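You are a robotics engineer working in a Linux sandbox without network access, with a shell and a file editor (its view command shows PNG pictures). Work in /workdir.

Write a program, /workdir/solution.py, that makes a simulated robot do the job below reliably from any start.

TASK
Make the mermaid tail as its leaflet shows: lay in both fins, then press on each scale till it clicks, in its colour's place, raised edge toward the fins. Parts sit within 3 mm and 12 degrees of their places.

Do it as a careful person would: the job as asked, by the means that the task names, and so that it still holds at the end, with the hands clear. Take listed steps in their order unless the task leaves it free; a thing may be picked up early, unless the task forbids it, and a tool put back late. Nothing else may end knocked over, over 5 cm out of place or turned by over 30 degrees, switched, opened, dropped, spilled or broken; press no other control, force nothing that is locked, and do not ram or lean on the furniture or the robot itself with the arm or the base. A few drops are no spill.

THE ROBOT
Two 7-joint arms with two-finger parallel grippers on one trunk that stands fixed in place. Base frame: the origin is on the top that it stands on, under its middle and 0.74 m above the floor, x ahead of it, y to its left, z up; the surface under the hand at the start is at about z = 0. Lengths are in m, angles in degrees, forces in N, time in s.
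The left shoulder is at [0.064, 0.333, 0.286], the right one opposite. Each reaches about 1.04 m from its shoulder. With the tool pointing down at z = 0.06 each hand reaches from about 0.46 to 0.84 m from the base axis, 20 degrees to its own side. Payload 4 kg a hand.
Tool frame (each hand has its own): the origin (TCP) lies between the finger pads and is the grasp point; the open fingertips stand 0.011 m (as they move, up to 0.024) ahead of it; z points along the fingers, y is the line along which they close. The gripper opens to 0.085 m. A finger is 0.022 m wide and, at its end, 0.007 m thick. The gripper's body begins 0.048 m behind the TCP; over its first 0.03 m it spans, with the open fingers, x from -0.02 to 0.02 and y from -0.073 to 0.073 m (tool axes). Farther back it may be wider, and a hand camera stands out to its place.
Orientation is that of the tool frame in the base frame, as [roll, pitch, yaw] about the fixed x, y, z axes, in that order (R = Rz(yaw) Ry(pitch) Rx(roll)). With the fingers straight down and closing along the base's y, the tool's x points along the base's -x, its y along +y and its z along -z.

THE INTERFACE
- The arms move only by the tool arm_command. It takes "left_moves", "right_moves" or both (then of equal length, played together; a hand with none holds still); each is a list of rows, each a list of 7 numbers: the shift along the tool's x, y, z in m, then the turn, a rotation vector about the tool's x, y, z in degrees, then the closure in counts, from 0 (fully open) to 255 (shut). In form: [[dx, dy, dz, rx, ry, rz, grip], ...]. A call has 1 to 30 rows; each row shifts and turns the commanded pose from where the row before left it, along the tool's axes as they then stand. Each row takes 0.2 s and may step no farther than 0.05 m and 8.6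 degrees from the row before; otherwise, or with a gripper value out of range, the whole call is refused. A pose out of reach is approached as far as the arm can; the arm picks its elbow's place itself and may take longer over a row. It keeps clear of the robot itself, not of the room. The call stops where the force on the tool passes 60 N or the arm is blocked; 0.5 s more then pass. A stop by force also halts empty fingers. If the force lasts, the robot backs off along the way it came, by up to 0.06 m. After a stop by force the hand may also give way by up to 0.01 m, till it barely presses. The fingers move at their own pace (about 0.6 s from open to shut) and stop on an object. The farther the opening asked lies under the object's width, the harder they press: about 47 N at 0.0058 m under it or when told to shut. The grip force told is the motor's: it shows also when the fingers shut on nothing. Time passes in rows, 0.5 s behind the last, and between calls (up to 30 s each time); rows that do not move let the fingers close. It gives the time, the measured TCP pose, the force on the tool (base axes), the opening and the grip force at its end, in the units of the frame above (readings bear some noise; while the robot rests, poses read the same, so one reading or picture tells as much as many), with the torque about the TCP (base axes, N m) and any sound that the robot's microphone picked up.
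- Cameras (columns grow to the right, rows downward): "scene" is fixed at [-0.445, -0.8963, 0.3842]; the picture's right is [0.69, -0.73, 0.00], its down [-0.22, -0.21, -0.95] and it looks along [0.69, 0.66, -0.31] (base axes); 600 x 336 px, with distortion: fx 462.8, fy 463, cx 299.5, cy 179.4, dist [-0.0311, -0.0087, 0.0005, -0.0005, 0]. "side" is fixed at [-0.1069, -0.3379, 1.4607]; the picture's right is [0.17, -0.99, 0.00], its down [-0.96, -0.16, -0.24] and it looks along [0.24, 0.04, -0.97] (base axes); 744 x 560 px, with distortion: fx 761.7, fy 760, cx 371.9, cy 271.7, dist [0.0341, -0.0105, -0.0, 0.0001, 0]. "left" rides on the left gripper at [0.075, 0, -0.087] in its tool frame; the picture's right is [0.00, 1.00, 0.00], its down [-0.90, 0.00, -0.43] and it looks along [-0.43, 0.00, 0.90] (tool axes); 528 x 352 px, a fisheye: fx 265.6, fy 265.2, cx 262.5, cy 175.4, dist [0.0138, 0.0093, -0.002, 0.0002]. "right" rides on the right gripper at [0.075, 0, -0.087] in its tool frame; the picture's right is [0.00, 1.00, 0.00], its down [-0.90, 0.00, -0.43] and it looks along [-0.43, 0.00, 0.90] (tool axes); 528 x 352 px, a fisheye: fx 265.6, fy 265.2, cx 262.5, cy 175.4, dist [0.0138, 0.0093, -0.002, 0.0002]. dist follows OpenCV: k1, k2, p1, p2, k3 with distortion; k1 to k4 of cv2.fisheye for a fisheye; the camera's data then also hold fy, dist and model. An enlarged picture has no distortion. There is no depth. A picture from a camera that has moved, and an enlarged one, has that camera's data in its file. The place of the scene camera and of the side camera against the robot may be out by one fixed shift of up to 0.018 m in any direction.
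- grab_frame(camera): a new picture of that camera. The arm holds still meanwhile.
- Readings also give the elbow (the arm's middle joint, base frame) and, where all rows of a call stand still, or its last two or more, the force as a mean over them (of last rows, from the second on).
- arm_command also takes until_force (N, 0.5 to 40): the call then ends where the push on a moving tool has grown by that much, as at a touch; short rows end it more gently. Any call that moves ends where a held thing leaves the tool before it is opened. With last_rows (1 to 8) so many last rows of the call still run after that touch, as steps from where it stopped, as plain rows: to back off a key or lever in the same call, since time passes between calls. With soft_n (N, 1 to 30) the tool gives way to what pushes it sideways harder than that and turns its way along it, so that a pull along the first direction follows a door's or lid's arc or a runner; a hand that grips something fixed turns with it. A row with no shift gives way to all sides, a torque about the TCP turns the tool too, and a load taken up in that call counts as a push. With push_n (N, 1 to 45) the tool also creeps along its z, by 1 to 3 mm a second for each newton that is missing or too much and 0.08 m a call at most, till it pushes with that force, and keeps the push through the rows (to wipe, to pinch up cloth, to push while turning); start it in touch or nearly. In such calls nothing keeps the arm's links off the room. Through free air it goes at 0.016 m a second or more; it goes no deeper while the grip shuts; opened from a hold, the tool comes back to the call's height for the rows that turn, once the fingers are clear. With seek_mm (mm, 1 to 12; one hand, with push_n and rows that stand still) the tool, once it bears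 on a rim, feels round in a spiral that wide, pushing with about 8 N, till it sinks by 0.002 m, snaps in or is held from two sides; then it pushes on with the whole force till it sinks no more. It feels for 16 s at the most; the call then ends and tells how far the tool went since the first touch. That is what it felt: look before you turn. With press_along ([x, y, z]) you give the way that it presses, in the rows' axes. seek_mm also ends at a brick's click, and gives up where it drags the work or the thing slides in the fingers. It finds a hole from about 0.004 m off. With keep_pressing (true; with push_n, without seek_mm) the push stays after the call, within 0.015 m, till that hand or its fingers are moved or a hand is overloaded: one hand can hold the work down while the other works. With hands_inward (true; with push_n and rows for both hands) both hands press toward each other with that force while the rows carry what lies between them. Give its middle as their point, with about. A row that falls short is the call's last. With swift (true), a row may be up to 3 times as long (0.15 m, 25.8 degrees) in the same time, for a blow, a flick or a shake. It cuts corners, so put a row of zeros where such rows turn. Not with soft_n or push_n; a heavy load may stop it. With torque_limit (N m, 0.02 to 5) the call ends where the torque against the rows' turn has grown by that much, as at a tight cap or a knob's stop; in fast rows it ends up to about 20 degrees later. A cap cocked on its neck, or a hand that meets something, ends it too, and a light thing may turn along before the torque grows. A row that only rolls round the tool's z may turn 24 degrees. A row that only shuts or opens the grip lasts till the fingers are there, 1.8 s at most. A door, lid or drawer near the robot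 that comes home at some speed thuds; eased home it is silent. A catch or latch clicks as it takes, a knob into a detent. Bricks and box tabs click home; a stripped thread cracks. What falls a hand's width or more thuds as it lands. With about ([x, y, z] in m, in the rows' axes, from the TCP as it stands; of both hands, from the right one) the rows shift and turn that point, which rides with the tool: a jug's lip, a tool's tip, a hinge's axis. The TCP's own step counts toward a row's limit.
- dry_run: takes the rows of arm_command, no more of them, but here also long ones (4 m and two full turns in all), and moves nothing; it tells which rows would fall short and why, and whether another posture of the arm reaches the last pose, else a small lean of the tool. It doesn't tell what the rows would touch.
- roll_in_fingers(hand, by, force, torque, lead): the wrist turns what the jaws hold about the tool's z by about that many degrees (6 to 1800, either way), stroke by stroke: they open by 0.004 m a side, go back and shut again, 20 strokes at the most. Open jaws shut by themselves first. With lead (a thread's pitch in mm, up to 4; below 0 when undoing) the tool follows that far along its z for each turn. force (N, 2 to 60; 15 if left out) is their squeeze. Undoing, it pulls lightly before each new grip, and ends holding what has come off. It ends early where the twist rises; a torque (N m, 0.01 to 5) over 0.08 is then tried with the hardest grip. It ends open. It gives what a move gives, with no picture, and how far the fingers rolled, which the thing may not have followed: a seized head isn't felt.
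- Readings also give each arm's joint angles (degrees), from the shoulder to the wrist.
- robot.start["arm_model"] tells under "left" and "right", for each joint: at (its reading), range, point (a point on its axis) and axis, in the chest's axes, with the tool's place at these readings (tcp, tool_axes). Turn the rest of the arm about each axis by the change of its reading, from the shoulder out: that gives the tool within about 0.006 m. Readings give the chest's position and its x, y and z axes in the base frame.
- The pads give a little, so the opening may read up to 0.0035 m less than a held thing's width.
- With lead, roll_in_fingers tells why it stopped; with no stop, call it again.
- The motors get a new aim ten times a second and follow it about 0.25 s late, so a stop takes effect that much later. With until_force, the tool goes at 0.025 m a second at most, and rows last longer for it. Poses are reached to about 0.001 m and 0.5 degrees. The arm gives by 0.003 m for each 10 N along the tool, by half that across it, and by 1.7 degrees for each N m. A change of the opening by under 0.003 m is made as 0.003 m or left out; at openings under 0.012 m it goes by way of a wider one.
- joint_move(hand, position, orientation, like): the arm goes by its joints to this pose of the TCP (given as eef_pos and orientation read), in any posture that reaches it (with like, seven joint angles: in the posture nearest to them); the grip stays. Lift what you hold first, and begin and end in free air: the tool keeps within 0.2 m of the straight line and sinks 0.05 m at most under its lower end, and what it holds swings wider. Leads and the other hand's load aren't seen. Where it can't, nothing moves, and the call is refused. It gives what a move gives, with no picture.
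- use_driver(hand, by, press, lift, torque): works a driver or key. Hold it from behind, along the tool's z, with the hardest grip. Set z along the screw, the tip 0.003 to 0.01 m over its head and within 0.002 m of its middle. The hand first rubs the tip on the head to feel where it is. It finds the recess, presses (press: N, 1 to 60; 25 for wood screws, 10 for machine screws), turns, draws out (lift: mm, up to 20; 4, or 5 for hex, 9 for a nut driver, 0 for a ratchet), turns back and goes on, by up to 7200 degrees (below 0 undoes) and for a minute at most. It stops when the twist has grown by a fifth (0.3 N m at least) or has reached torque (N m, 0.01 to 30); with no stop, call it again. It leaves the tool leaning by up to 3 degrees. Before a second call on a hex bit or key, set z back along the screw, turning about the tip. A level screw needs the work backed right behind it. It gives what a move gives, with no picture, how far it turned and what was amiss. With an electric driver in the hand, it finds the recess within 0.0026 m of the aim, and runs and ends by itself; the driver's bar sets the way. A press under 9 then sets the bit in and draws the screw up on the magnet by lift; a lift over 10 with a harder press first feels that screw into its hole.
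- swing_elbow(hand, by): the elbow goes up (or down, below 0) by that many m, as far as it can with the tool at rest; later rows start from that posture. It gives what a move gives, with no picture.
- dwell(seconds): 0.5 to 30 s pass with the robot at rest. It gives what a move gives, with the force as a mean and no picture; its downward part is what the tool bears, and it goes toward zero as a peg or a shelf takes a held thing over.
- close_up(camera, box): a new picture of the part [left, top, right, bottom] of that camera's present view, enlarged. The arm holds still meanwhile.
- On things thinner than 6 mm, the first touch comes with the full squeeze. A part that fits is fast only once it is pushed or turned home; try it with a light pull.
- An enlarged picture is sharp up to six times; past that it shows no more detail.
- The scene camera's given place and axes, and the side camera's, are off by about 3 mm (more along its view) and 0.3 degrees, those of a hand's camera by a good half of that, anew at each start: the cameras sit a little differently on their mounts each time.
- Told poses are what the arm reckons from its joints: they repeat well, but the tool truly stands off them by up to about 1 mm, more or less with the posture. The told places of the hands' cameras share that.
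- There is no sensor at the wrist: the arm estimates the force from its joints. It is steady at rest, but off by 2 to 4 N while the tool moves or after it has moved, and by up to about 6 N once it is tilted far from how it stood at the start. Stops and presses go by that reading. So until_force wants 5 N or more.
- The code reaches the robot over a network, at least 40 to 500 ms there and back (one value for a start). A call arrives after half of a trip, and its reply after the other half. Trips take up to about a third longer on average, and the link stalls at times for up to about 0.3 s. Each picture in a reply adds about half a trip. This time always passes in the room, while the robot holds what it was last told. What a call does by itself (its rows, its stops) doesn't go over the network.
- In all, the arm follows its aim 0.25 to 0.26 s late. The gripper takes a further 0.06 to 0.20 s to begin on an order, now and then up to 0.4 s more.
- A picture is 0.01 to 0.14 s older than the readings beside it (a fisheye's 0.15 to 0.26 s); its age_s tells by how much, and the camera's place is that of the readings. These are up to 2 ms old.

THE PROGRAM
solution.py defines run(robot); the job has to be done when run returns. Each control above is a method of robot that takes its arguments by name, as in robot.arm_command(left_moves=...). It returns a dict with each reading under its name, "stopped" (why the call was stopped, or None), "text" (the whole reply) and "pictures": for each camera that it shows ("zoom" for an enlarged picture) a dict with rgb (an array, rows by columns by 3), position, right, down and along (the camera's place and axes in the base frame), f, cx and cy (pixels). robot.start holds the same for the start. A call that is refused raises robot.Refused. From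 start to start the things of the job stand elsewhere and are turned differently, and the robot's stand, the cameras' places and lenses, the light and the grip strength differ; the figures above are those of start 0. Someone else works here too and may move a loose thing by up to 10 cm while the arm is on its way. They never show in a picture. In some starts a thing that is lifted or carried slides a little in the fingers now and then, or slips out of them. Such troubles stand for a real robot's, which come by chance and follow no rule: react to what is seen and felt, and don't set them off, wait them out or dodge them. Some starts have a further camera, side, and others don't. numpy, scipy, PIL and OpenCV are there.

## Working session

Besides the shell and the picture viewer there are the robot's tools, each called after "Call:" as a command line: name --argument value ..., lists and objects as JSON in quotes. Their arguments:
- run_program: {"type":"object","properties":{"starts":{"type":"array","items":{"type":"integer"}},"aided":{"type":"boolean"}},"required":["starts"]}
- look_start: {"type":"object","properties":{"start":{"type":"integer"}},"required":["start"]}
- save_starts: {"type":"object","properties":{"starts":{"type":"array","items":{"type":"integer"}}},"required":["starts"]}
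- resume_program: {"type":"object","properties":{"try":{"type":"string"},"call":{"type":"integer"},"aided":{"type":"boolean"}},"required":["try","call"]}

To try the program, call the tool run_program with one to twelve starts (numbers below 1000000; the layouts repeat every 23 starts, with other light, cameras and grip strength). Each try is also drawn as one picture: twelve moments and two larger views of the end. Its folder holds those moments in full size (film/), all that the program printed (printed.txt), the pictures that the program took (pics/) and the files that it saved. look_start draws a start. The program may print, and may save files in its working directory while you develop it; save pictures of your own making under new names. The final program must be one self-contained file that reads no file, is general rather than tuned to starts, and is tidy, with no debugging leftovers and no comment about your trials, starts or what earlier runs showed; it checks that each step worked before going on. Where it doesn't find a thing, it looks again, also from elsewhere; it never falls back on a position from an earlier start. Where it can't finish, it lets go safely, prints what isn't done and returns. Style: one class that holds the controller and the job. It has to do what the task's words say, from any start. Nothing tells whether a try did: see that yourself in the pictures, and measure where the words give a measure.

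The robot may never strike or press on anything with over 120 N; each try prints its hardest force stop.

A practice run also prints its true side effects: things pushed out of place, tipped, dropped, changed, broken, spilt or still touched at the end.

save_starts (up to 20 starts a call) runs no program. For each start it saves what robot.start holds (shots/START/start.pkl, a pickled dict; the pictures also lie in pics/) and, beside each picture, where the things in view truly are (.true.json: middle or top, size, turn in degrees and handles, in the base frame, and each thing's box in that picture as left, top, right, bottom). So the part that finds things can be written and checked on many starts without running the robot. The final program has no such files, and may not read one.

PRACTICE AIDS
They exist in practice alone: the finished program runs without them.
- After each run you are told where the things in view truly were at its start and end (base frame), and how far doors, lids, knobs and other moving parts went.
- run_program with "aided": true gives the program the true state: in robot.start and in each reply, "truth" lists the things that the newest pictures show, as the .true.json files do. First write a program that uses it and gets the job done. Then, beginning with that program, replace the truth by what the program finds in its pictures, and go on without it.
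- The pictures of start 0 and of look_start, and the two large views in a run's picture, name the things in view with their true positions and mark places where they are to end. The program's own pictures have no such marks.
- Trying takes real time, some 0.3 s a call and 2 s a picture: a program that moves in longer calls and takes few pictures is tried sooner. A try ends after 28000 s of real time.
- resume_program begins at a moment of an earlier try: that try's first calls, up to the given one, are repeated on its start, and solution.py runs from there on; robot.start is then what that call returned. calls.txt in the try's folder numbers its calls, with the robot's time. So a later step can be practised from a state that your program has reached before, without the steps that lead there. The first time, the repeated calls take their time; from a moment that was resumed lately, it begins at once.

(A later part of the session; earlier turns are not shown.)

```bash
cd /workdir; cut -c1-230 runs/040_start4616/log.txt | head -100; cat dev/debug.py
```

```text
    9  odd posture [ -5.1   0.1  22.2 107.6 -18.   82.6 121.4] [-27.2   0.5   0.  107.1 -18.2  82.5 121.2]
   36  odd posture [ -8.   -0.2  19.4 107.9 -18.3  82.4 121.5] [-27.3   0.4   0.  107.2 -18.3  82.5 121.3]
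   55  fixtures [0, 1, 2, 3, 4, 5, 6, 7] [303.8 -4.5 0.0 y-90.3 t0.0] leaflet [545.0 -51.6 0.0 y5.0 t0.0] ['[305.5 315.7 0.0 y89.9 t0.0]', '[301.0 -324.5 0.0 y-0.1 t0.0]']
  184  calibrated right raised 0.00 [303.8 -4.5 0.0 y-90.3 t0.0] [-0. -0.  0.] [-0.  0.  0.] views to 20
  313  calibrated left raised 0.00 [282.3 -45.7 -0.0 y-89.7 t0.0] [ 0.  0. -0.] [-0.  0.  0.] views to 32
  322  stock 0 [32, 33] [468.  84.  16.] 0.5s fin[470.3 86.6 3.3 y94.0 t1.6]0.91 missing 18
  331  stock 1 [34, 35] [484. 212.  16.] 0.3s purple[481.6 212.7 0.0 y-88.6 t0.0]0.95 missing 17
  338  stock 2 [36, 37] [460. 320.  16.] 0.2s purple[457.6 317.3 0.0 y116.8 t0.0]0.99 missing 16
  347  stock 3 [38, 39] [380. 372.  16.] 0.6s pink[380.6 372.6 12.0 y-121.5 t0.0]0.99 missing 15
  355  stock 4 [40, 41] [296. 320.  16.] 0.6s pink[297.0 322.2 12.0 y-79.8 t0.0]0.98 missing 14
  364  stock 5 [42, 43] [316. 208.  16.] 0.6s pink[315.9 209.3 12.0 y-24.5 t0.0]0.99 white[236.9 201.4 6.7 y-135.0 t38.9]0.95 missing 12
  373  stock 6 [44, 45] [164. 336.  16.] 0.3s pink[164.9 333.4 0.0 y-60.8 t0.0]0.82 missing 11
  382  stock 7 [46, 47] [244. 472.  16.] 0.2s white[244.8 467.7 0.0 y145.4 t0.0]0.98 missing 10
  398  stock 8 [48, 49] [ 176. -468.   16.] 0.4s purple[176.5 -467.9 0.0 y-49.8 t0.0]0.95 pink[155.4 -386.9 0.0 y87.8 t0.0]0.82 missing 8
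  410  stock 9 [50, 51] [ 156. -280.   16.] 0.7s missing 8
  419  stock 10 [52, 53] [ 148. -152.   16.] 0.2s white[152.7 -145.4 15.9 y-71.6 t152.9]0.94 missing 7
  428  stock 11 [54, 55] [ 288. -224.   16.] 0.4s purple[292.5 -225.3 8.5 y-98.4 t1.4]0.93 missing 6
  437  stock 12 [56, 57] [ 392. -268.   16.] 1.4s white[392.9 -269.3 12.0 y111.7 t0.0]0.96 pink[371.4 -354.0 12.0 y-84.9 t0.0]0.94 missing 4
  447  stock 13 [58, 59] [ 448. -356.   16.] 1.8s missing 5
  458  stock 14 [60, 61] [ 372. -352.   16.] 1.4s white[391.9 -266.8 8.1 y110.7 t0.6]0.82 pink[369.8 -352.4 7.7 y-88.0 t2.1]0.77 pink[455.4 -351.1 16.8 y-172.3 t154.4]0.69 missing 3
  467  stock 15 [62, 63] [ 468. -436.   16.] 0.9s white[471.0 -435.3 0.0 y125.1 t0.0]0.96 pink[451.6 -354.1 0.0 y-175.4 t0.0]0.82 missing 2
  476  stock 16 [64, 65] [ 468. -176.   16.] 0.4s fin[474.0 -187.0 0.0 y80.7 t0.0]0.83 missing 1
  484  stock 17 [66, 67] [ 420. -280.   16.] 1.2s white[391.8 -267.1 8.7 y113.3 t2.1]0.89 pink[370.2 -352.5 8.7 y-84.7 t1.9]0.84 missing 2
  491  stock 18 [68, 69] [ 476. -344.   16.] 0.9s white[470.6 -434.4 0.0 y126.3 t0.0]0.97 pink[451.3 -352.5 0.0 y-173.2 t0.0]0.72 missing 1
  501  stock 19 [70, 71] [ 168. -308.   16.] 1.2s purple[164.3 -286.4 17.6 y116.1 t153.4]0.71 pink[159.9 -394.0 17.4 y89.5 t153.5]0.69 missing 0
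  501  == plan 0 call 268 fin 1 right fin[470.3 86.6 3.3 y94.0 t1.6]0.91 cost 55 direct True closing 90 lean 0 slant 2 0.4s
  515  stock 20 [73, 72] [470.3  86.6   3.3] 2.5s missing 1
  515  SEARCH NEAR [470.3  86.6   3.3]
  540  stock 21 [76, 77] [472.  76.  16.] 0.4s fin[469.5 88.9 4.2 y94.2 t2.3]0.97 missing 0
  540  pick FAILED 0.0845
  541  == plan 1 call 289 fin 1 left fin[474.0 -187.0 0.0 y80.7 t0.0]0.83 cost 63 direct True closing -90 lean 0 slant 0 0.4s
  553  stock 22 [79, 78] [ 474. -187.    0.] 1.0s fin[470.1 -189.0 4.5 y80.9 t3.0]0.97 missing 0
  569  stock 23 [80, 81] [ 474. -187.    0.] 0.6s fin[477.5 -190.7 3.4 y84.5 t0.8]0.94 missing 0
  569  pick FAILED 0.0569
  570  == plan 2 call 307 fin 1 left fin[469.5 88.9 4.2 y94.2 t2.3]0.97 cost 292 direct True closing -90 lean 0 slant 2 0.5s
  578  stock 24 [83, 82] [469.5  88.9   4.2] 0.5s fin[469.5 86.9 3.2 y94.0 t1.3]0.98 missing 0
  594  stock 25 [84, 85] [469.5  88.9   4.2] 0.6s fin[475.6 86.2 3.8 y95.9 t0.4]0.97 missing 0
  594  pick FAILED 0.0569
  595  == plan 3 call 324 fin 1 right fin[477.5 -190.7 3.4 y84.5 t0.8]0.94 cost 324 direct True closing 90 lean 0 slant 1 0.4s
  616  stock 26 [87, 86] [ 477.5 -190.7    3.4] 2.6s missing 1
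  616  SEARCH NEAR [ 477.5 -190.7    3.4]
  637  stock 27 [90, 91] [ 480. -204.   16.] 2.3s missing 1
  648  stock 28 [92, 93] [ 484. -172.   16.] 2.0s fin[481.6 -188.8 0.0 y85.5 t0.0]0.75 missing 0
  648  pick FAILED 0.0845
  648  == plan 4 call 351 fin 1 right fin[475.6 86.2 3.8 y95.9 t0.4]0.97 cost 646 direct True closing 90 lean 0 slant 0 0.4s
  662  stock 29 [95, 94] [475.6  86.2   3.8] 2.4s missing 1
  662  SEARCH NEAR [475.6  86.2   3.8]
  688  stock 30 [98, 99] [480.  80.  16.] 0.5s fin[476.7 86.1 3.5 y96.0 t1.2]0.88 missing 0
  688  pick FAILED 0.0845
  689  == plan 5 call 373 fin 1 left fin[481.6 -188.8 0.0 y85.5 t0.0]0.75 cost 671 direct True closing -90 lean 0 slant 0 0.4s
  702  stock 31 [101, 100] [ 481.6 -188.8    0. ] 0.8s fin[477.7 -190.9 4.3 y84.6 t0.4]0.96 missing 0
  718  stock 32 [102, 103] [ 481.6 -188.8    0. ] 0.6s fin[490.1 -192.0 4.2 y86.9 t1.2]0.98 missing 0
  718  pick FAILED 0.0569
  718  == plan 6 call 391 fin 1 left fin[476.7 86.1 3.5 y96.0 t1.2]0.88 cost 904 direct True closing -90 lean 0 slant 1 0.4s
  727  stock 33 [105, 104] [476.7  86.1   3.5] 0.5s fin[475.8 86.7 3.9 y96.0 t0.2]0.98 missing 0
  742  stock 34 [106, 107] [476.7  86.1   3.5] 0.6s fin[483.6 86.2 3.7 y97.3 t0.5]0.97 missing 0
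  742  pick FAILED 0.0569
  743  == plan 7 call 408 fin 1 right fin[490.1 -192.0 4.2 y86.9 t1.2]0.98 cost 913 direct True closing 90 lean 0 slant 1 0.4s
  759  stock 35 [109, 108] [ 490.1 -192.     4.2] 2.5s missing 1
  759  SEARCH NEAR [ 490.1 -192.     4.2]
  782  stock 36 [112, 113] [ 496. -200.   16.] 2.8s missing 1
  792  stock 37 [114, 115] [ 500. -168.   16.] 1.4s fin[494.4 -190.5 0.0 y87.6 t0.0]0.73 missing 0
  792  pick FAILED 0.0845
  792  == plan 8 call 435 fin 1 right fin[494.4 -190.5 0.0 y87.6 t0.0]0.73 cost 1273 direct True closing 90 lean 0 slant 0 0.4s
  803  stock 38 [117, 116] [ 494.4 -190.5    0. ] 0.9s fin[495.3 -191.9 0.0 y86.8 t0.0]0.91 missing 0
  811  pick True 0.0468
  828  form 118 True [281.5 -48.5 -0.0 y-90.3 t0.0]
  831  hold 119 True [ 0.3 -2.2  0. ] [ 0.  -0.5  1.9]
  838  lower 0.3 err [0.2 0.3] F [2.6 0.3 3.9]
  843  form 120 True [281.3 -48.5 -0.0 y-90.2 t0.0]
  848  stock 39 [120, 121] [ 331.  -153.8   14. ] 0.5s fin[330.5 -152.9 14.0 y-48.0 t0.0]0.96 missing 0
  848  lies [-1.1  0.2  0. ] [-0.  -0.   0.3]
  848  == plan 9 call 461 fin 2 left fin[483.6 86.2 3.7 y97.3 t0.5]0.97 cost 1323 direct True closing 90 lean 0 slant 1 0.3s
  862  stock 40 [123, 122] [483.6  86.2   3.7] 0.6s fin[484.8 87.9 3.3 y97.2 t3.1]0.93 missing 0
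  879  stock 41 [124, 125] [483.6  86.2   3.7] 0.6s fin[492.3 88.2 4.0 y100.0 t1.5]0.96 missing 0
  879  pick FAILED 0.0569
  879  == plan 10 call 479 fin 2 None 0.4s
  925  fixtures [126, 127, 128, 129, 130, 131, 132, 133] [282.4 -46.7 0.0 y-90.1 t0.0] leaflet [545.0 -51.6 0.0 y5.0 t0.0] ['[300.7 -324.8 0.0 y-0.1 t0.0]', '[305.7 315.7 0.0 y89.8 t0.0]']
  939  stock 42 [134, 135] [ 176. -468.   16.] 1.3s missing 18
  949  stock 43 [136, 137] [ 160. -388.   16.] 0.5s pink[156.0 -388.4 3.0 y87.9 t0.4]0.91 purple[177.0 -469.4 3.2 y-49.8 t0.4]0.92 missing 16
  960  stock 44 [138, 139] [ 156. -280.   16.] 0.3s purple[159.7 -282.3 5.3 y112.9 t2.4]0.92 missing 15
  969  stock 45 [140, 141] [ 148. -152.   16.] 0.6s white[152.8 -151.1 4.1 y-70.7 t1.9]0.72 missing 14
  977  stock 46 [142, 143] [ 288. -224.   16.] 0.3s purple[288.9 -225.9 12.0 y-98.6 t0.0]0.96 missing 13
  985  stock 47 [144, 145] [ 388. -264.   16.] 0.3s white[388.4 -270.1 12.0 y111.6 t0.0]0.98 missing 12
  993  stock 48 [146, 147] [ 444. -356.   16.] 0.5s pink[367.3 -354.9 12.0 y-85.3 t0.0]0.99 white[465.7 -435.8 0.0 y125.5 t0.0]0.99 pink[446.4 -354.9 0.0 y-173.6 t0.0]0.94 missing 9
 1005  stock 49 [148, 149] [244. 472.  16.] 0.2s white[244.7 467.4 0.0 y145.5 t0.0]0.99 missing 8
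 1013  stock 50 [150, 151] [296. 324.  16.] 0.3s pink[295.5 321.5 12.0 y-79.9 t0.0]0.99 missing 7
 1021  stock 51 [152, 153] [384. 372.  16.] 0.5s pink[380.0 373.2 15.6 y-121.7 t0.6]0.99 missing 6
 1029  stock 52 [154, 155] [456. 320.  16.] 0.2s purple[457.3 318.6 4.1 y116.6 t1.0]1.00 missing 5
 1037  stock 53 [156, 157] [484. 212.  16.] 0.2s purple[482.0 214.4 4.3 y-87.8 t0.7]0.98 missing 4
 1045  stock 54 [158, 159] [492.  80.  16.] 0.4s fin[492.0 88.3 3.8 y99.9 t1.9]0.97 missing 3
 1056  stock 55 [160, 161] [316. 212.  16.] 0.6s pink[315.1 211.1 16.6 y-24.3 t1.3]0.98 white[236.9 203.2 8.8 y-135.4 t39.5]0.93 missing 1
 1066  stock 56 [162, 163] [164. 336.  16.] 0.3s pink[164.7 333.3 0.0 y-60.9 t0.0]0.86 missing 0
 1067  == plan 11 call 597 fin 2 None 0.4s
 1105  fixtures [164, 165, 166, 167, 168, 169, 170, 171] [280.8 -47.6 0.0 y-90.0 t0.0] leaflet [545.0 -51.5 0.0 y6.0 t0.0] ['[304.1 313.7 0.0 y89.9 t0.0]', '[302.0 -324.3 0.0 y-0.1 t0.0]']
 1114  stock 57 [172, 173] [ 464. -432.   16.] 0.6s white[470.9 -433.8 0.0 y125.2 t0.0]0.98 pink[451.6 -352.4 0.0 y-174.6 t0.0]0.77 missing 16
 1123  stock 58 [174, 175] [ 388. -268.   16.] 0.5s white[392.7 -268.3 8.5 y111.4 t1.2]0.91 pink[370.8 -353.8 8.4 y-84.9 t1.7]0.84 missing 14
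 1133  stock 59 [176, 177] [ 288. -224.   16.] 0.4s purple[293.3 -225.0 12.0 y-98.6 t0.0]0.98 missing 13
 1146  stock 60 [178, 179] [ 148. -148.   16.] 0.3s white[154.8 -150.7 0.0 y-71.2 t0.0]0.86 missing 12
 1155  stock 61 [180, 181] [ 156. -280.   16.] 0.2s purple[160.3 -282.6 4.0 y113.4 t1.0]0.92 missing 11


# ---- debugging wrapper (development only)
import time, pickle, functools, traceback, os
np.set_printoptions(precision=1, suppress=True, linewidth=200)
LOG = open('log.txt', 'w'); REC = []; T0 = time.time(); DEPTH = [0]
def log(*a): print(f'{time.time()-T0:5.0f}', ' ' * DEPTH[0], *a, file=LOG, flush=True)
def fp(T): return f"[{T[0,3]*1e3:.1f} {T[1,3]*1e3:.1f} {T[2,3]*1e3:.1f} y{heading(T):.1f} t{angle_between(T[:3,2],UP):.1f}]"
def fpart(p): return f"{p.kind}{fp(foot_of(p))}{p.score:.2f}"
def fd(T): return f"{origin(T)*1e3} {Rotation.from_matrix(T[:3,:3]).as_rotvec(degrees=True)}"
def world(j): return {k: pickle.loads(pickle.dumps(v)) for k, v in vars(j).items() if k not in ('robot', 'lens', 'state', 'ncall') and not callable(v)} | {'state': {k: v for k, v in j.state.items() if k not in ('pictures', 'text')}}
class Debug(MermaidTail):
    ncall = 0
    def call(self, control, **k):
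        try: ok = super().call(control, **k)
        except self.robot.Refused as e:
            log('REFUSED', e, k); raise
        self.ncall += 1
        extra = [l for l in self.state['text'].split('\n') if l and not l.startswith(('t:', 'left_', 'right_', 'chest', 'left joints', 'right joints'))]
        extra = [l.split('; the comm')[0] for l in extra if 'as much as was asked' not in l]
        if extra: log('#', self.ncall, self.state['t'], str(extra)[:200])
        return ok
    def snap(self, hand, point, radius):
        v = super().snap(hand, point, radius); self.ncall += 1
        v.id = len(REC); REC.append(dict(call=self.ncall, rgb=cv2.imencode('.png', v.rgb)[1], hidden=cv2.imencode('.png', v.hidden)[1], point=point, radius=radius, held=self.held and pickle.loads(pickle.dumps(self.held)), **{k: getattr(v, k) for k in ('f', 'centre', 'hand', 'tool', 'camera', 'distance')}))
        return v
    def travel(self, hand, goal):
        ok = super().travel(hand, goal)
        if not ok: log('TRAVEL FAILED', hand, self.joints(hand), goal)
        elif np.abs(self.joints(hand) - goal).max() > 15: log('odd posture', self.joints(hand), goal)
        return ok
    def find_fixtures(self, views):
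        ok = super().find_fixtures(views); log('fixtures', [v.id for v in views], ok and fp(self.form), 'leaflet', fp(self.leaflet), [fp(b) for b in self.boards]); return ok
    def calibrate_camera(self, hand):
        m = dict(self.mount); super().calibrate_camera(hand); log('calibrated', hand, f'raised {self.raised[hand]*1e3:.2f}', fp(self.form), fd(inv(m[hand]) @ self.mount[hand]), 'views to', len(REC))
    def take_stock(self, views, centre, radius):
        old = list(self.loose); t = time.time(); STOCK.append(dict(ids=[v.id for v in views], centre=centre, radius=radius, world=world(self)))
        super().take_stock(views, centre, radius)
        log('stock', len(STOCK) - 1, [v.id for v in views], centre * 1e3, f'{time.time()-t:.1f}s', *[fpart(p) for p in self.loose if not any(p is o for o in old)], 'missing', self.missing())
    def next_move(self, spot):
        t = time.time(); WORLDS.append((self.ncall, spot.name, world(self))); p = super().next_move(spot)
        log('== plan', len(WORLDS) - 1, 'call', self.ncall, spot.name, p and f"{p.hand} {fpart(p.part)} cost {p.cost:.0f} direct {p.direct} closing {heading(p.grasp @ turn('z', 90)):.0f} lean {angle_between(p.grasp[:3,2], -UP):.0f} slant {angle_between((p.part.pose@p.grasp)[:3,2], -UP):.0f}", f'{time.time()-t:.1f}s'); return p
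    def pick(self, plan):
        ok = super().pick(plan); log('pick', ok or 'FAILED', self.state[plan.hand + '_width']); return ok
    def measure_hold(self):
        g = self.held.grasp; super().measure_hold(); log('hold', len(REC) - 1, self.held.grasp is not g or 'FAILED', fd(g @ inv(self.held.grasp)))
    def refind_form(self, hand):
        log('REFIND'); super().refind_form(hand)
    def follow_form(self, view, *a):
        ok = super().follow_form(view, *a); log('form', view.id, ok or 'FAILED', fp(self.form)); return ok
    def lower(self, goal):
        h = self.held; d = super().lower(goal); log('lower', f'{d*1e3:.1f}', 'err', (origin(self.tool(h.hand)) - origin(goal @ h.grasp))[:2] * 1e3, 'F', np.array(self.state[h.hand + '_ft_force'])); return d
    def let_go(self, goal):
        kind = self.held.part.kind; super().let_go(goal)
        for p in self.loose:
            if apart(origin(p.pose), origin(goal)) < 0.02 and p.kind == kind: log('lies', fd(SHAPES[p.kind].rest @ inv(goal) @ foot_of(p)))
    def press(self, spot):
        self.peak = 0; ok = super().press(spot); log('press', ok or 'FAILED', f'{self.peak:.0f} N'); return ok
    def move(self, hand, *legs, **k):
        ok = super().move(hand, *legs, **k); self.peak = max(getattr(self, 'peak', 0), self.state[hand + '_ft_force'][2]); return ok
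    def search_near(self, hand, point):
        log('SEARCH NEAR', point * 1e3); super().search_near(hand, point)
    def fill(self, spot):
        if len(self.laid) >= LIMIT: raise RuntimeError('limit')
        super().fill(spot)
_print = print
def print(*a, **k): _print(*a, **k) if k else _print(' '.join(map(str, a))[:700 if a[0] == 'CRASH' else 110])
STOCK = []; WORLDS = []; LIMIT = 99
def run(robot):
    j = Debug(robot)
    try: j.run()
    except Exception: log(traceback.format_exc()); print('CRASH', traceback.format_exc()[-600:])
    pickle.dump(dict(views=REC, stock=STOCK, worlds=WORLDS, end=world(j)), open('rec.pkl', 'wb'))
    print('laid', len(j.laid), f'{time.time()-T0:.0f}s real')
```

View /workdir/runs/040_start4616/film.png

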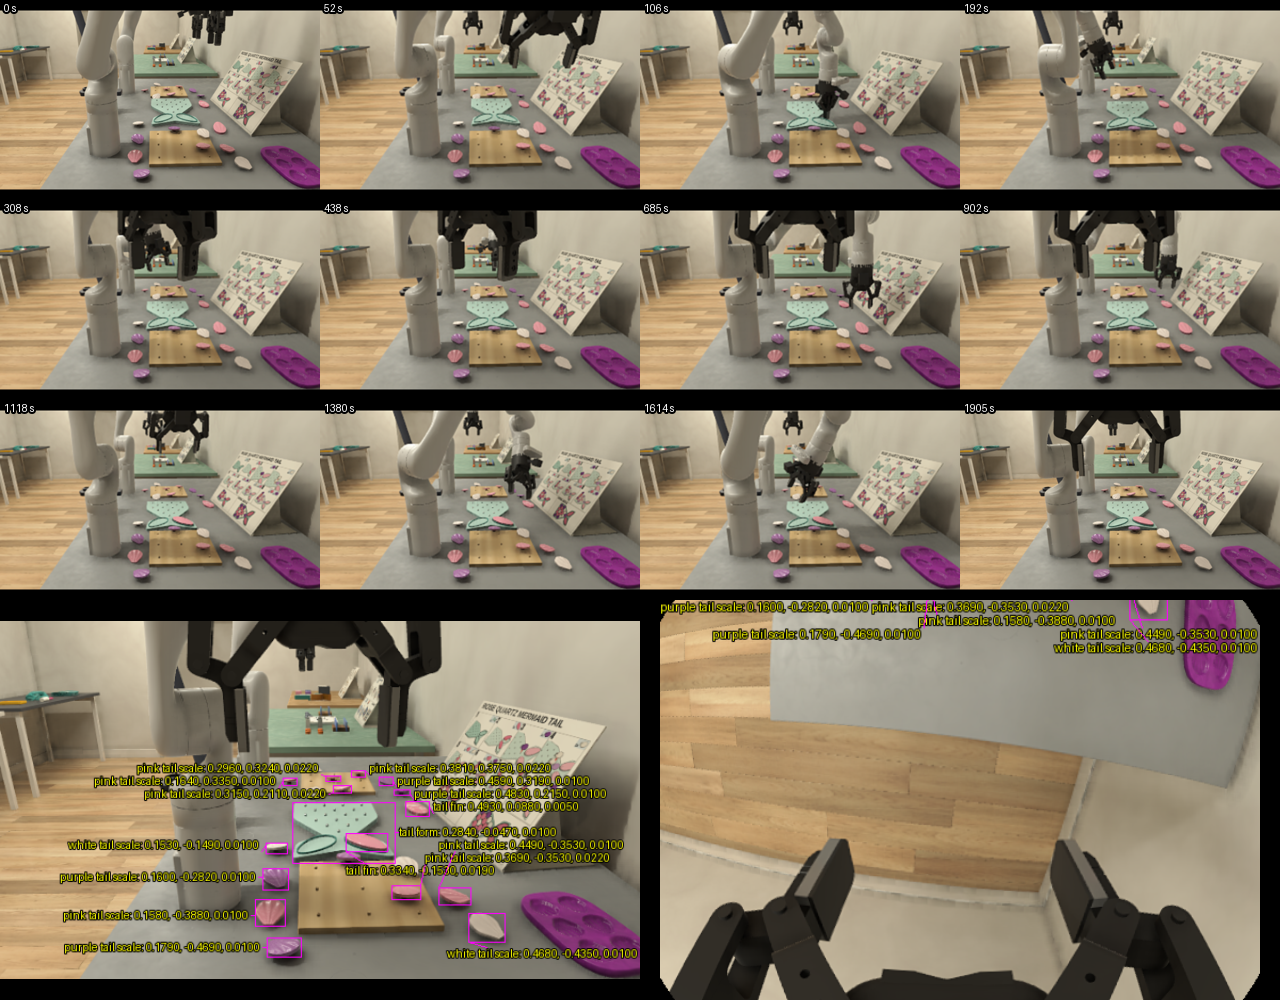

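```bash
cd /workdir; head -60 runs/040_start4616/calls.txt | cut -c1-150; cat dev/lib.py; cat dev/c5.py; cat dev/c6.py; grep -n "def calibrate" -A45 src/4_vision.py
```

```text
1 3.6 s joint_move
2 7.9 s joint_move
3 9.3 s dwell
4 9.6 s close_up
5 12.9 s joint_move
6 14.3 s dwell
7 14.7 s close_up
8 18.2 s joint_move
9 19.5 s dwell
10 19.9 s close_up
11 31.1 s joint_move
12 32.5 s dwell
13 32.9 s close_up
14 36.2 s joint_move
15 41.0 s joint_move
16 42.4 s dwell
17 42.7 s close_up
18 46.1 s joint_move
19 47.4 s dwell
20 47.8 s close_up
21 51.1 s joint_move
22 52.5 s dwell
23 52.8 s close_up
24 64.0 s joint_move
25 65.3 s dwell
26 65.7 s close_up
27 77.2 s joint_move
28 79.2 s arm_command
29 84.0 s arm_command
30 85.5 s dwell
31 87.9 s arm_command
32 89.6 s arm_command
33 99.6 s joint_move
34 101.2 s arm_command
35 106.1 s arm_command
36 107.4 s dwell
37 109.9 s arm_command
38 111.5 s arm_command
39 116.8 s joint_move
40 118.6 s arm_command
41 123.5 s arm_command
42 124.8 s dwell
43 127.3 s arm_command
44 128.9 s arm_command
45 137.8 s joint_move
46 139.5 s arm_command
47 144.3 s arm_command
48 145.6 s dwell
49 148.1 s arm_command
50 149.7 s arm_command
51 152.6 s joint_move
52 154.0 s dwell
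53 154.4 s close_up
54 158.9 s joint_move
55 160.3 s dwell
56 160.7 s close_up
57 169.0 s joint_move
58 170.4 s dwell
59 170.8 s close_up
60 174.8 s joint_move
import sys,pickle,glob,warnings,time
sys.path.insert(0,'/workdir/dev')
exec(''.join(open(f).read() for f in sorted(glob.glob('/workdir/src/[1-5]*.py'))))
from mont import mont
np.set_printoptions(precision=2,suppress=True,linewidth=190)
def fp(T): return f"[{T[0,3]*1e3:.1f} {T[1,3]*1e3:.1f} {T[2,3]*1e3:.1f} y{heading(T):.1f} t{angle_between(T[:3,2],UP):.1f}]"
def fpart(p): return f"{p.kind}{fp(foot_of(p))}{p.score:.2f}"
def fd(T): return f"{origin(T)*1e3} {Rotation.from_matrix(T[:3,:3]).as_rotvec(degrees=True)}"
def load(run): return pickle.load(open(glob.glob(f'/workdir/runs/{run}')[0]+'/rec.pkl','rb'))
def view(d,i,cls=True):
    v=Record(**d['views'][i]); v.rgb=cv2.imdecode(v.rgb,-1); v.hidden=cv2.imdecode(v.hidden,-1); v.id=i
    if cls: classify(v,d['end']['grey'][v.hand])
    return v
def job(w):
    w={'top':np.ones(CELLS.shape[:2],bool),'workspace':w.get('table'),'rested':[],'raised':dict(left=0,right=0),**w}
    j=MermaidTail.__new__(MermaidTail); vars(j).update(pickle.loads(pickle.dumps(w))); return j
COL=dict(table=(90,90,90),white=(255,255,255),pink=(150,120,255),purple=(200,0,150),teal=(200,220,100),wood=(60,160,220),other=(0,0,255))
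def labels(view):
    im=sum(view.likely[m][...,None]*np.array(COL[m]) for m in MATERIALS); im[view.hidden>0]*=0.3
    return im.astype(np.uint8)
def draw(view,items=(),im=None):
    im=view.rgb[:,:,::-1].copy() if im is None else im
    for it in items:
        shape,T,txt=it if isinstance(it,tuple) else (SHAPES[it.kind],it.pose,f"{getattr(it,'score',0):.2f}")
        if (place(inv(view.camera),origin(T))[0,2])<0.02: continue
        uv=project(view,place(T,level(shape.outline,shape.top)))
        cv2.polylines(im,[(np.clip(uv,-3e3,3e3)*16).astype(np.int32)],True,(0,255,0),1,cv2.LINE_AA,4)
        if txt: cv2.putText(im,txt,tuple(int(x) for x in np.clip(project(view,origin(T)[None])[0],-999,999)-[25,0]),0,0.6,(0,0,0),2)
    cv2.putText(im,str(view.id),(5,25),0,0.8,(0,255,255),2)
    return im
def show(ims,cols=4,w=400): mont(ims,cols,'/workdir/dev/m.png',w)
exec(open('/workdir/dev/lib.py').read())
d=load(sys.argv[1]); ims=[]
w=d['stock'][0]['world']
for i in map(int,sys.argv[2:]):
    v=view(d,i); v.camera=v.tool@w['mount'][v.hand]; items=[(FORM,w['form'],'')]; print(i,v.hand,fp(v.camera))
    ims+=[draw(v,items),draw(v,items,labels(v))]
show(ims,4,400)
exec(open('/workdir/dev/lib.py').read())
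d=load(sys.argv[1]); hand=sys.argv[2]
w=d['stock'][0]['world']; M=w['mount'][hand]
for i,r in enumerate(d['views'][:int(sys.argv[3])]):
    if r['hand']==hand and r['radius']>=0.2:
        v=view(d,i); v.camera=v.tool@M
        res=fit(FORM,w['form'][None],[v],'teal',[0.008,0.005,0.003,0.003],[0.005,0.005,1e-5,1e-5,1e-5,0.03])
        r6=fit(FORM,res.poses,[v],'teal',[0.005,0.003,0.003],[0.005,0.005,0.005,0.02,0.02,0.03])
        if res.seen[0]>0.3: print(i,fp(v.camera),'level',fp(res.poses[0]),f'{res.support[0]:.2f} {res.seen[0]:.2f}','free',fp(r6.poses[0]),f'{r6.support[0]:.2f}')
312:def calibrate(views, form, mount):
313-    """Refines the camera's mount on the tool and the form's pose, so that all views agree on the form's outline."""
314-    told = mount
315-    for reach in (0.008, 0.004, 0.003):
316-        sightings = []
317-        for view in views:
318-            view.camera = view.tool @ mount
319-            result = fit(FORM, form[None], [view], "teal", [reach] * 2, [0.004] * 3 + [0.01] * 3)
320-            good = (np.nan_to_num(result.strength[0]) > 0.1) & (np.abs(result.misses[0]) < 0.4 * reach)
321-            rim, across, T = FORM.rim[good], result.across[0][good], inv(view.camera) @ result.poses[0]
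322-            sightings.append((view.tool, rim, across @ T[:3, :3].T, place(T, rim + across * result.misses[0][good, None])))
323-
324-        def changed(x):
325-            return form @ shift(x[0], x[1]) @ turn("z", x[2]), mount @ nudge(x[3:])
326-
327-        def misses(x):
328-            new_form, new_mount = changed(x)
329-            edges = [((place(inv(tool @ new_mount) @ new_form, rim) - seen) * across).sum(-1) / 0.003
330-                     for tool, rim, across, seen in sightings]
331-            off = inv(told) @ new_mount
332-            return np.concatenate(edges + [origin(off) / 0.003, Rotation.from_matrix(off[:3, :3]).as_rotvec() / 0.004])
333-
334-        form, mount = changed(least_squares(misses, np.zeros(9), x_scale="jac").x)
335-    support = np.mean([len(rim) for _, rim, _, _ in sightings]) / len(FORM.rim)
336-    return (form, mount) if support > 0.5 else None
337-
```

```bash
cd /workdir; head -12 runs/040_start4617/log.txt | cut -c1-220; echo; for s in runs/040_*; do echo $s; grep -E 'calibrated' $s/log.txt | cut -c1-150; done
```

```text
   11  odd posture [  0.7  -0.3  28.  107.9 -18.1  82.5 121.2] [-27.2   0.5   0.  107.2 -18.3  82.4 121.2]
   35  odd posture [ -6.7   0.1  20.5 107.5 -18.2  82.5 121.3] [-27.2   0.5   0.  107.1 -18.3  82.4 121.3]
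   55  fixtures [0, 1, 2, 3, 4, 5, 6, 7] [305.0 96.1 -0.0 y-90.2 t0.0] leaflet [537.0 139.8 0.0 y-2.0 t0.0] ['[306.0 414.7 -0.0 y0.0 t0.0]', '[303.0 -222.3 0.0 y-0.1 t0.0]']
  124  calibrated right raised -0.27 [285.9 71.9 -0.0 y-90.7 t0.0] [2.  1.  0.9] [-0.1 -0.   0.1] views to 16
  160  calibrated left raised 0.33 [285.3 71.6 -0.0 y-90.8 t0.0] [-0.2  0.6 -2.6] [0.  0.1 0.1] views to 20
  170  stock 0 [20, 21] [152. 216.  16.] 0.9s purple[150.4 213.9 0.0 y95.4 t0.0]0.97 missing 18
  180  stock 1 [22, 23] [264. 288.  16.] 0.4s pink[260.8 297.1 4.5 y-114.1 t37.4]0.92 missing 17
  188  stock 2 [24, 25] [328. 452.  16.] 0.6s pink[326.6 454.1 12.0 y112.4 t0.0]0.99 missing 16
  195  stock 3 [26, 27] [460. 472.  16.] 0.3s white[460.5 473.1 0.0 y111.1 t0.0]1.00 missing 15
  204  stock 4 [28, 29] [480. 312.  16.] 0.7s white[488.2 318.9 9.4 y171.8 t5.6]0.94 fin[475.3 293.0 -0.5 y-97.7 t5.7]0.87 missing 13
  212  stock 5 [30, 31] [456. 116.  16.] 0.4s pink[457.0 116.5 0.0 y69.3 t0.0]0.95 missing 12
  219  stock 6 [32, 33] [456.   0.  16.] 0.8s white[469.6 18.9 8.8 y86.8 t6.1]0.98 fin[461.9 -17.9 0.0 y-80.6 t0.0]0.96 missing 10

runs/040_start1853
   94  calibrated right raised 0.13 [305.0 -5.3 -0.0 y-90.1 t0.0] [ 3.1 -1.3  3. ] [-0.1  0.1 -0.1] views to 12
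  131  calibrated left raised 0.33 [304.2 -5.4 -0.0 y-90.2 t0.0] [ 0.2 -2.4 -1.7] [ 0.  -0.  -0.1] views to 16
runs/040_start2084
   89  calibrated right raised -0.16 [258.4 102.5 0.0 y-91.2 t0.0] [ 1.8 -1.4  1.5] [-0.1 -0.2  0.1] views to 12
  126  calibrated left raised 1.14 [258.3 103.7 0.0 y-90.8 t0.0] [-1.6 -3.9  5. ] [-0.1  0.3 -0.4] views to 16
runs/040_start4602
   89  calibrated right raised 0.34 [304.7 -105.0 0.0 y-90.0 t0.0] [ 0.1 -1.4  0.8] [ 0.1 -0.   0. ] views to 12
  125  calibrated left raised 0.14 [305.0 -104.8 0.0 y-90.2 t0.0] [-1.1  0.1  3. ] [ 0.1  0.1 -0.1] views to 16
runs/040_start4603
   90  calibrated right raised -0.06 [305.7 -6.0 0.0 y-92.0 t0.0] [-0.8  0.4  2.9] [-0.  0.  0.] views to 12
  127  calibrated left raised 0.24 [305.3 -6.2 0.0 y-92.1 t0.0] [ 0.2 -0.8  5.1] [0.  0.1 0.1] views to 16
runs/040_start4605
   91  calibrated right raised 0.14 [314.1 -193.6 0.0 y-89.4 t0.0] [0.3 2.1 1.3] [ 0.  -0.1 -0. ] views to 12
  140  calibrated left raised 0.44 [313.8 -193.5 0.0 y-89.5 t0.0] [ 0.7 -0.5  5.6] [-0.   0.  -0.1] views to 16
runs/040_start4607
   96  calibrated right raised 0.44 [304.9 -5.7 0.0 y-90.0 t0.0] [-1.7 -2.   0.8] [-0.   0.1 -0. ] views to 12
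  133  calibrated left raised 0.04 [304.8 -5.2 0.0 y-90.0 t0.0] [0.3 0.3 1.1] [-0.   0.2  0. ] views to 16
runs/040_start4609
  100  calibrated right raised 0.14 [265.4 -26.3 0.0 y-93.3 t0.0] [ 1.1 -0.1  2.4] [-0.1 -0.  -0. ] views to 12
  139  calibrated left raised 0.14 [265.4 -26.0 0.0 y-93.3 t0.0] [ 0.5 -0.4  3.2] [0.  0.2 0.1] views to 16
runs/040_start4616
  184  calibrated right raised 0.00 [303.8 -4.5 0.0 y-90.3 t0.0] [-0. -0.  0.] [-0.  0.  0.] views to 20
  313  calibrated left raised 0.00 [282.3 -45.7 -0.0 y-89.7 t0.0] [ 0.  0. -0.] [-0.  0.  0.] views to 32
runs/040_start4617
  124  calibrated right raised -0.27 [285.9 71.9 -0.0 y-90.7 t0.0] [2.  1.  0.9] [-0.1 -0.   0.1] views to 16
  160  calibrated left raised 0.33 [285.3 71.6 -0.0 y-90.8 t0.0] [-0.2  0.6 -2.6] [0.  0.1 0.1] views to 20
runs/040_start4618
   89  calibrated right raised -0.07 [206.4 92.7 0.0 y-95.1 t0.0] [ 0.8 -0.4  2.4] [-0.   0.2  0.1] views to 12
  129  calibrated left raised 0.33 [206.2 93.3 0.0 y-95.0 t0.0] [ 0.2 -1.1 -0.3] [ 0.  -0.1 -0.1] views to 16
runs/040_start4619
   92  calibrated right raised 0.03 [268.2 97.1 -0.0 y-99.3 t0.0] [ 0.7 -1.5 -3.3] [-0.1 -0.1 -0.1] views to 12
  132  calibrated left raised 0.23 [267.8 96.1 -0.0 y-99.2 t0.0] [-0.8  0.9 -0.3] [-0.1  0.2 -0. ] views to 16
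runs/040_start4621
   91  calibrated right raised 0.14 [304.8 -104.9 0.0 y-90.1 t0.0] [2.3 0.9 2.3] [-0.   0.1  0.1] views to 12
  125  calibrated left raised 0.04 [303.9 -106.3 0.0 y-90.0 t0.0] [-0.9 -0.  -1.8] [-0.1  0.1  0.1] views to 16
```

```bash
cd /workdir; python3 dev/c5.py 040_start4616 3 8 9 10 11 20 21 22; grep -n "def locate(" -A32 src/4_vision.py; grep -n "def fit(" -A50 src/4_vision.py
```

```text
3 left [329.4 740.6 430.0 y-0.0 t174.9]
8 right [183.5 -74.1 299.0 y92.4 t150.6]
9 right [413.3 -4.8 235.7 y0.2 t154.7]
10 right [303.7 198.8 260.0 y-53.8 t139.2]
11 right [383.9 -143.1 205.1 y-149.9 t137.1]
20 left [183.2 65.2 298.8 y32.6 t150.6]
21 left [413.2 -4.1 235.2 y117.6 t159.2]
22 left [304.0 -207.8 259.8 y-155.4 t137.6]
289:def locate(shape, material, views, layer, headings):
290-    """The pose of a large flat thing that lies on the table, or None."""
291-    outward = np.cross(shape.tangents, UP)
292-    found = match(layer, shape.face[::3], [shape.rim + outward * 0.012], headings)
293-    if found.score > 0.45:
294-        result = fit(shape, found.pose[None], views, material, [0.014, 0.008, 0.005, 0.004],
295-                     [0.02, 0.02, 1e-5, 1e-5, 1e-5, 0.1])
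296-        if result.support[0] > 0.5:
297-            return result.poses[0]
298-    return None
299-
300-
301-def locate_leaflet(views):
302-    """The leaflet's lower edge: a white band of its length, with the table before it and beside it."""
303-    def band(xs, ys):
304-        return level(np.c_[tuple(every(xs, ys))], 0)
305-
306-    along, beside = np.linspace(-0.2, 0.2, 80), [-0.235, -0.225, -0.215, 0.215, 0.225, 0.235]
307-    found = match(from_above(views, "white"), band([0.004, 0.008, 0.012], along),
308-                  [band([-0.004, -0.008], along), band([0.004, 0.008, 0.012], beside)], np.arange(-30, 31))
309-    return found.pose @ shift(0.005) if found.score > 0.25 else None
310-
311-
312-def calibrate(views, form, mount):
313-    """Refines the camera's mount on the tool and the form's pose, so that all views agree on the form's outline."""
314-    told = mount
315-    for reach in (0.008, 0.004, 0.003):
316-        sightings = []
317-        for view in views:
318-            view.camera = view.tool @ mount
319-            result = fit(FORM, form[None], [view], "teal", [reach] * 2, [0.004] * 3 + [0.01] * 3)
320-            good = (np.nan_to_num(result.strength[0]) > 0.1) & (np.abs(result.misses[0]) < 0.4 * reach)
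321-            rim, across, T = FORM.rim[good], result.across[0][good], inv(view.camera) @ result.poses[0]
105:def fit(shape, poses, views, material, reaches, spread):
106-    """Fits a shape to its edges in the views from each of the poses.
107-
108-    `spread` tells how far off the poses may be, in their own axes (three shifts, three turns in radians).
109-    The result holds for the first view; the arm's errors may shift the others sideways against it.
110-    """
111-    stacks, count = [layers(view, material) for view in views], len(views)
112-    sideways = np.array([view.camera[:3, :2] for view in views])
113-    prior = 1 / np.r_[spread, [1e-6] * 2, [VIEW_ERROR] * 2 * (count - 1)] ** 2
114-    drift = np.zeros((len(poses), len(prior)))
115-    for reach in reaches:
116-        shifts = np.einsum("vik,pvk->vip", sideways, drift[:, 6:].reshape(-1, count, 2))
117-        found = [find_edges(shape, shift(*by) @ poses, view, stack, reach) for by, view, stack in zip(shifts, views, stacks)]
118-        across, offsets, strength = (np.concatenate(part, 1) for part in zip(*found))
119-        by_view = (across @ np.swapaxes(poses[:, :3, :3], 1, 2)).reshape(len(poses), count, -1, 3) @ sideways
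120-        by_view = (by_view[:, :, :, None] * np.eye(count)[:, None, :, None]).reshape(len(poses), -1, 2 * count)
121-        slopes = np.concatenate([across, np.cross(np.tile(shape.rim, (count, 1)), across), by_view], -1)
122-        trust = np.minimum(np.nan_to_num(strength) / 0.3, 1) ** 2 / (0.3 * reach) ** 2
123-        misses = offsets
124-        for tolerance in (1.0, 0.5, 0.25, 0.2):
125-            weighted = np.swapaxes(slopes, 1, 2) * (trust / (1 + (misses / (tolerance * reach)) ** 2))[:, None]
126-            step = np.linalg.solve(weighted @ slopes + np.diag(prior),
127-                                   weighted @ offsets[..., None] - (prior * drift)[..., None])
128-            misses = offsets - (slopes @ step)[..., 0]
129-        poses, drift = poses @ nudge(step[:, :6, 0]), drift + step[..., 0]
130-    seen = np.isfinite(strength)
131-    support = np.minimum(np.nan_to_num(strength) / 0.1, 1) / (1 + (misses / (0.4 * reach)) ** 4)
132-    return Record(poses=poses, support=support.sum(1) / np.maximum(seen.sum(1), 1), seen=seen.mean(1),
133-                  across=across, misses=misses, strength=strength)
134-
135-
136-def shows(views, material, points):
137-    """For each view, how likely it shows the material at the points; NaN where it does not see them."""
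138-    return np.array([read(np.where(view.hidden > 0, np.float32(np.nan), view.likely[material]), project(view, points))
139-                     for view in views])
140-
141-
142-def mean_seen(values, axis, weights=1.0):
143-    weights = np.isfinite(values) * weights
144-    return (np.nan_to_num(values) * weights).sum(axis) / np.maximum(weights.sum(axis), 1e-9)
145-
146-
147-def inner_points(shape):
148-    return np.concatenate([shape.rim[::2] * [k, k, 1] for k in (0.85, 0.65, 0.35)])
149-
150-
151-def judge(kind, poses, views, reaches, spread=(0.02,) * 3 + (0.6,) * 3):
152-    """Fits a kind of part from each pose. Gives the poses and their scores, best first, without doubles."""
153-    shape = SHAPES[kind]
154-    result = fit(shape, poses, views, COLOURS[kind], reaches, spread)
155-    poses = result.poses
```

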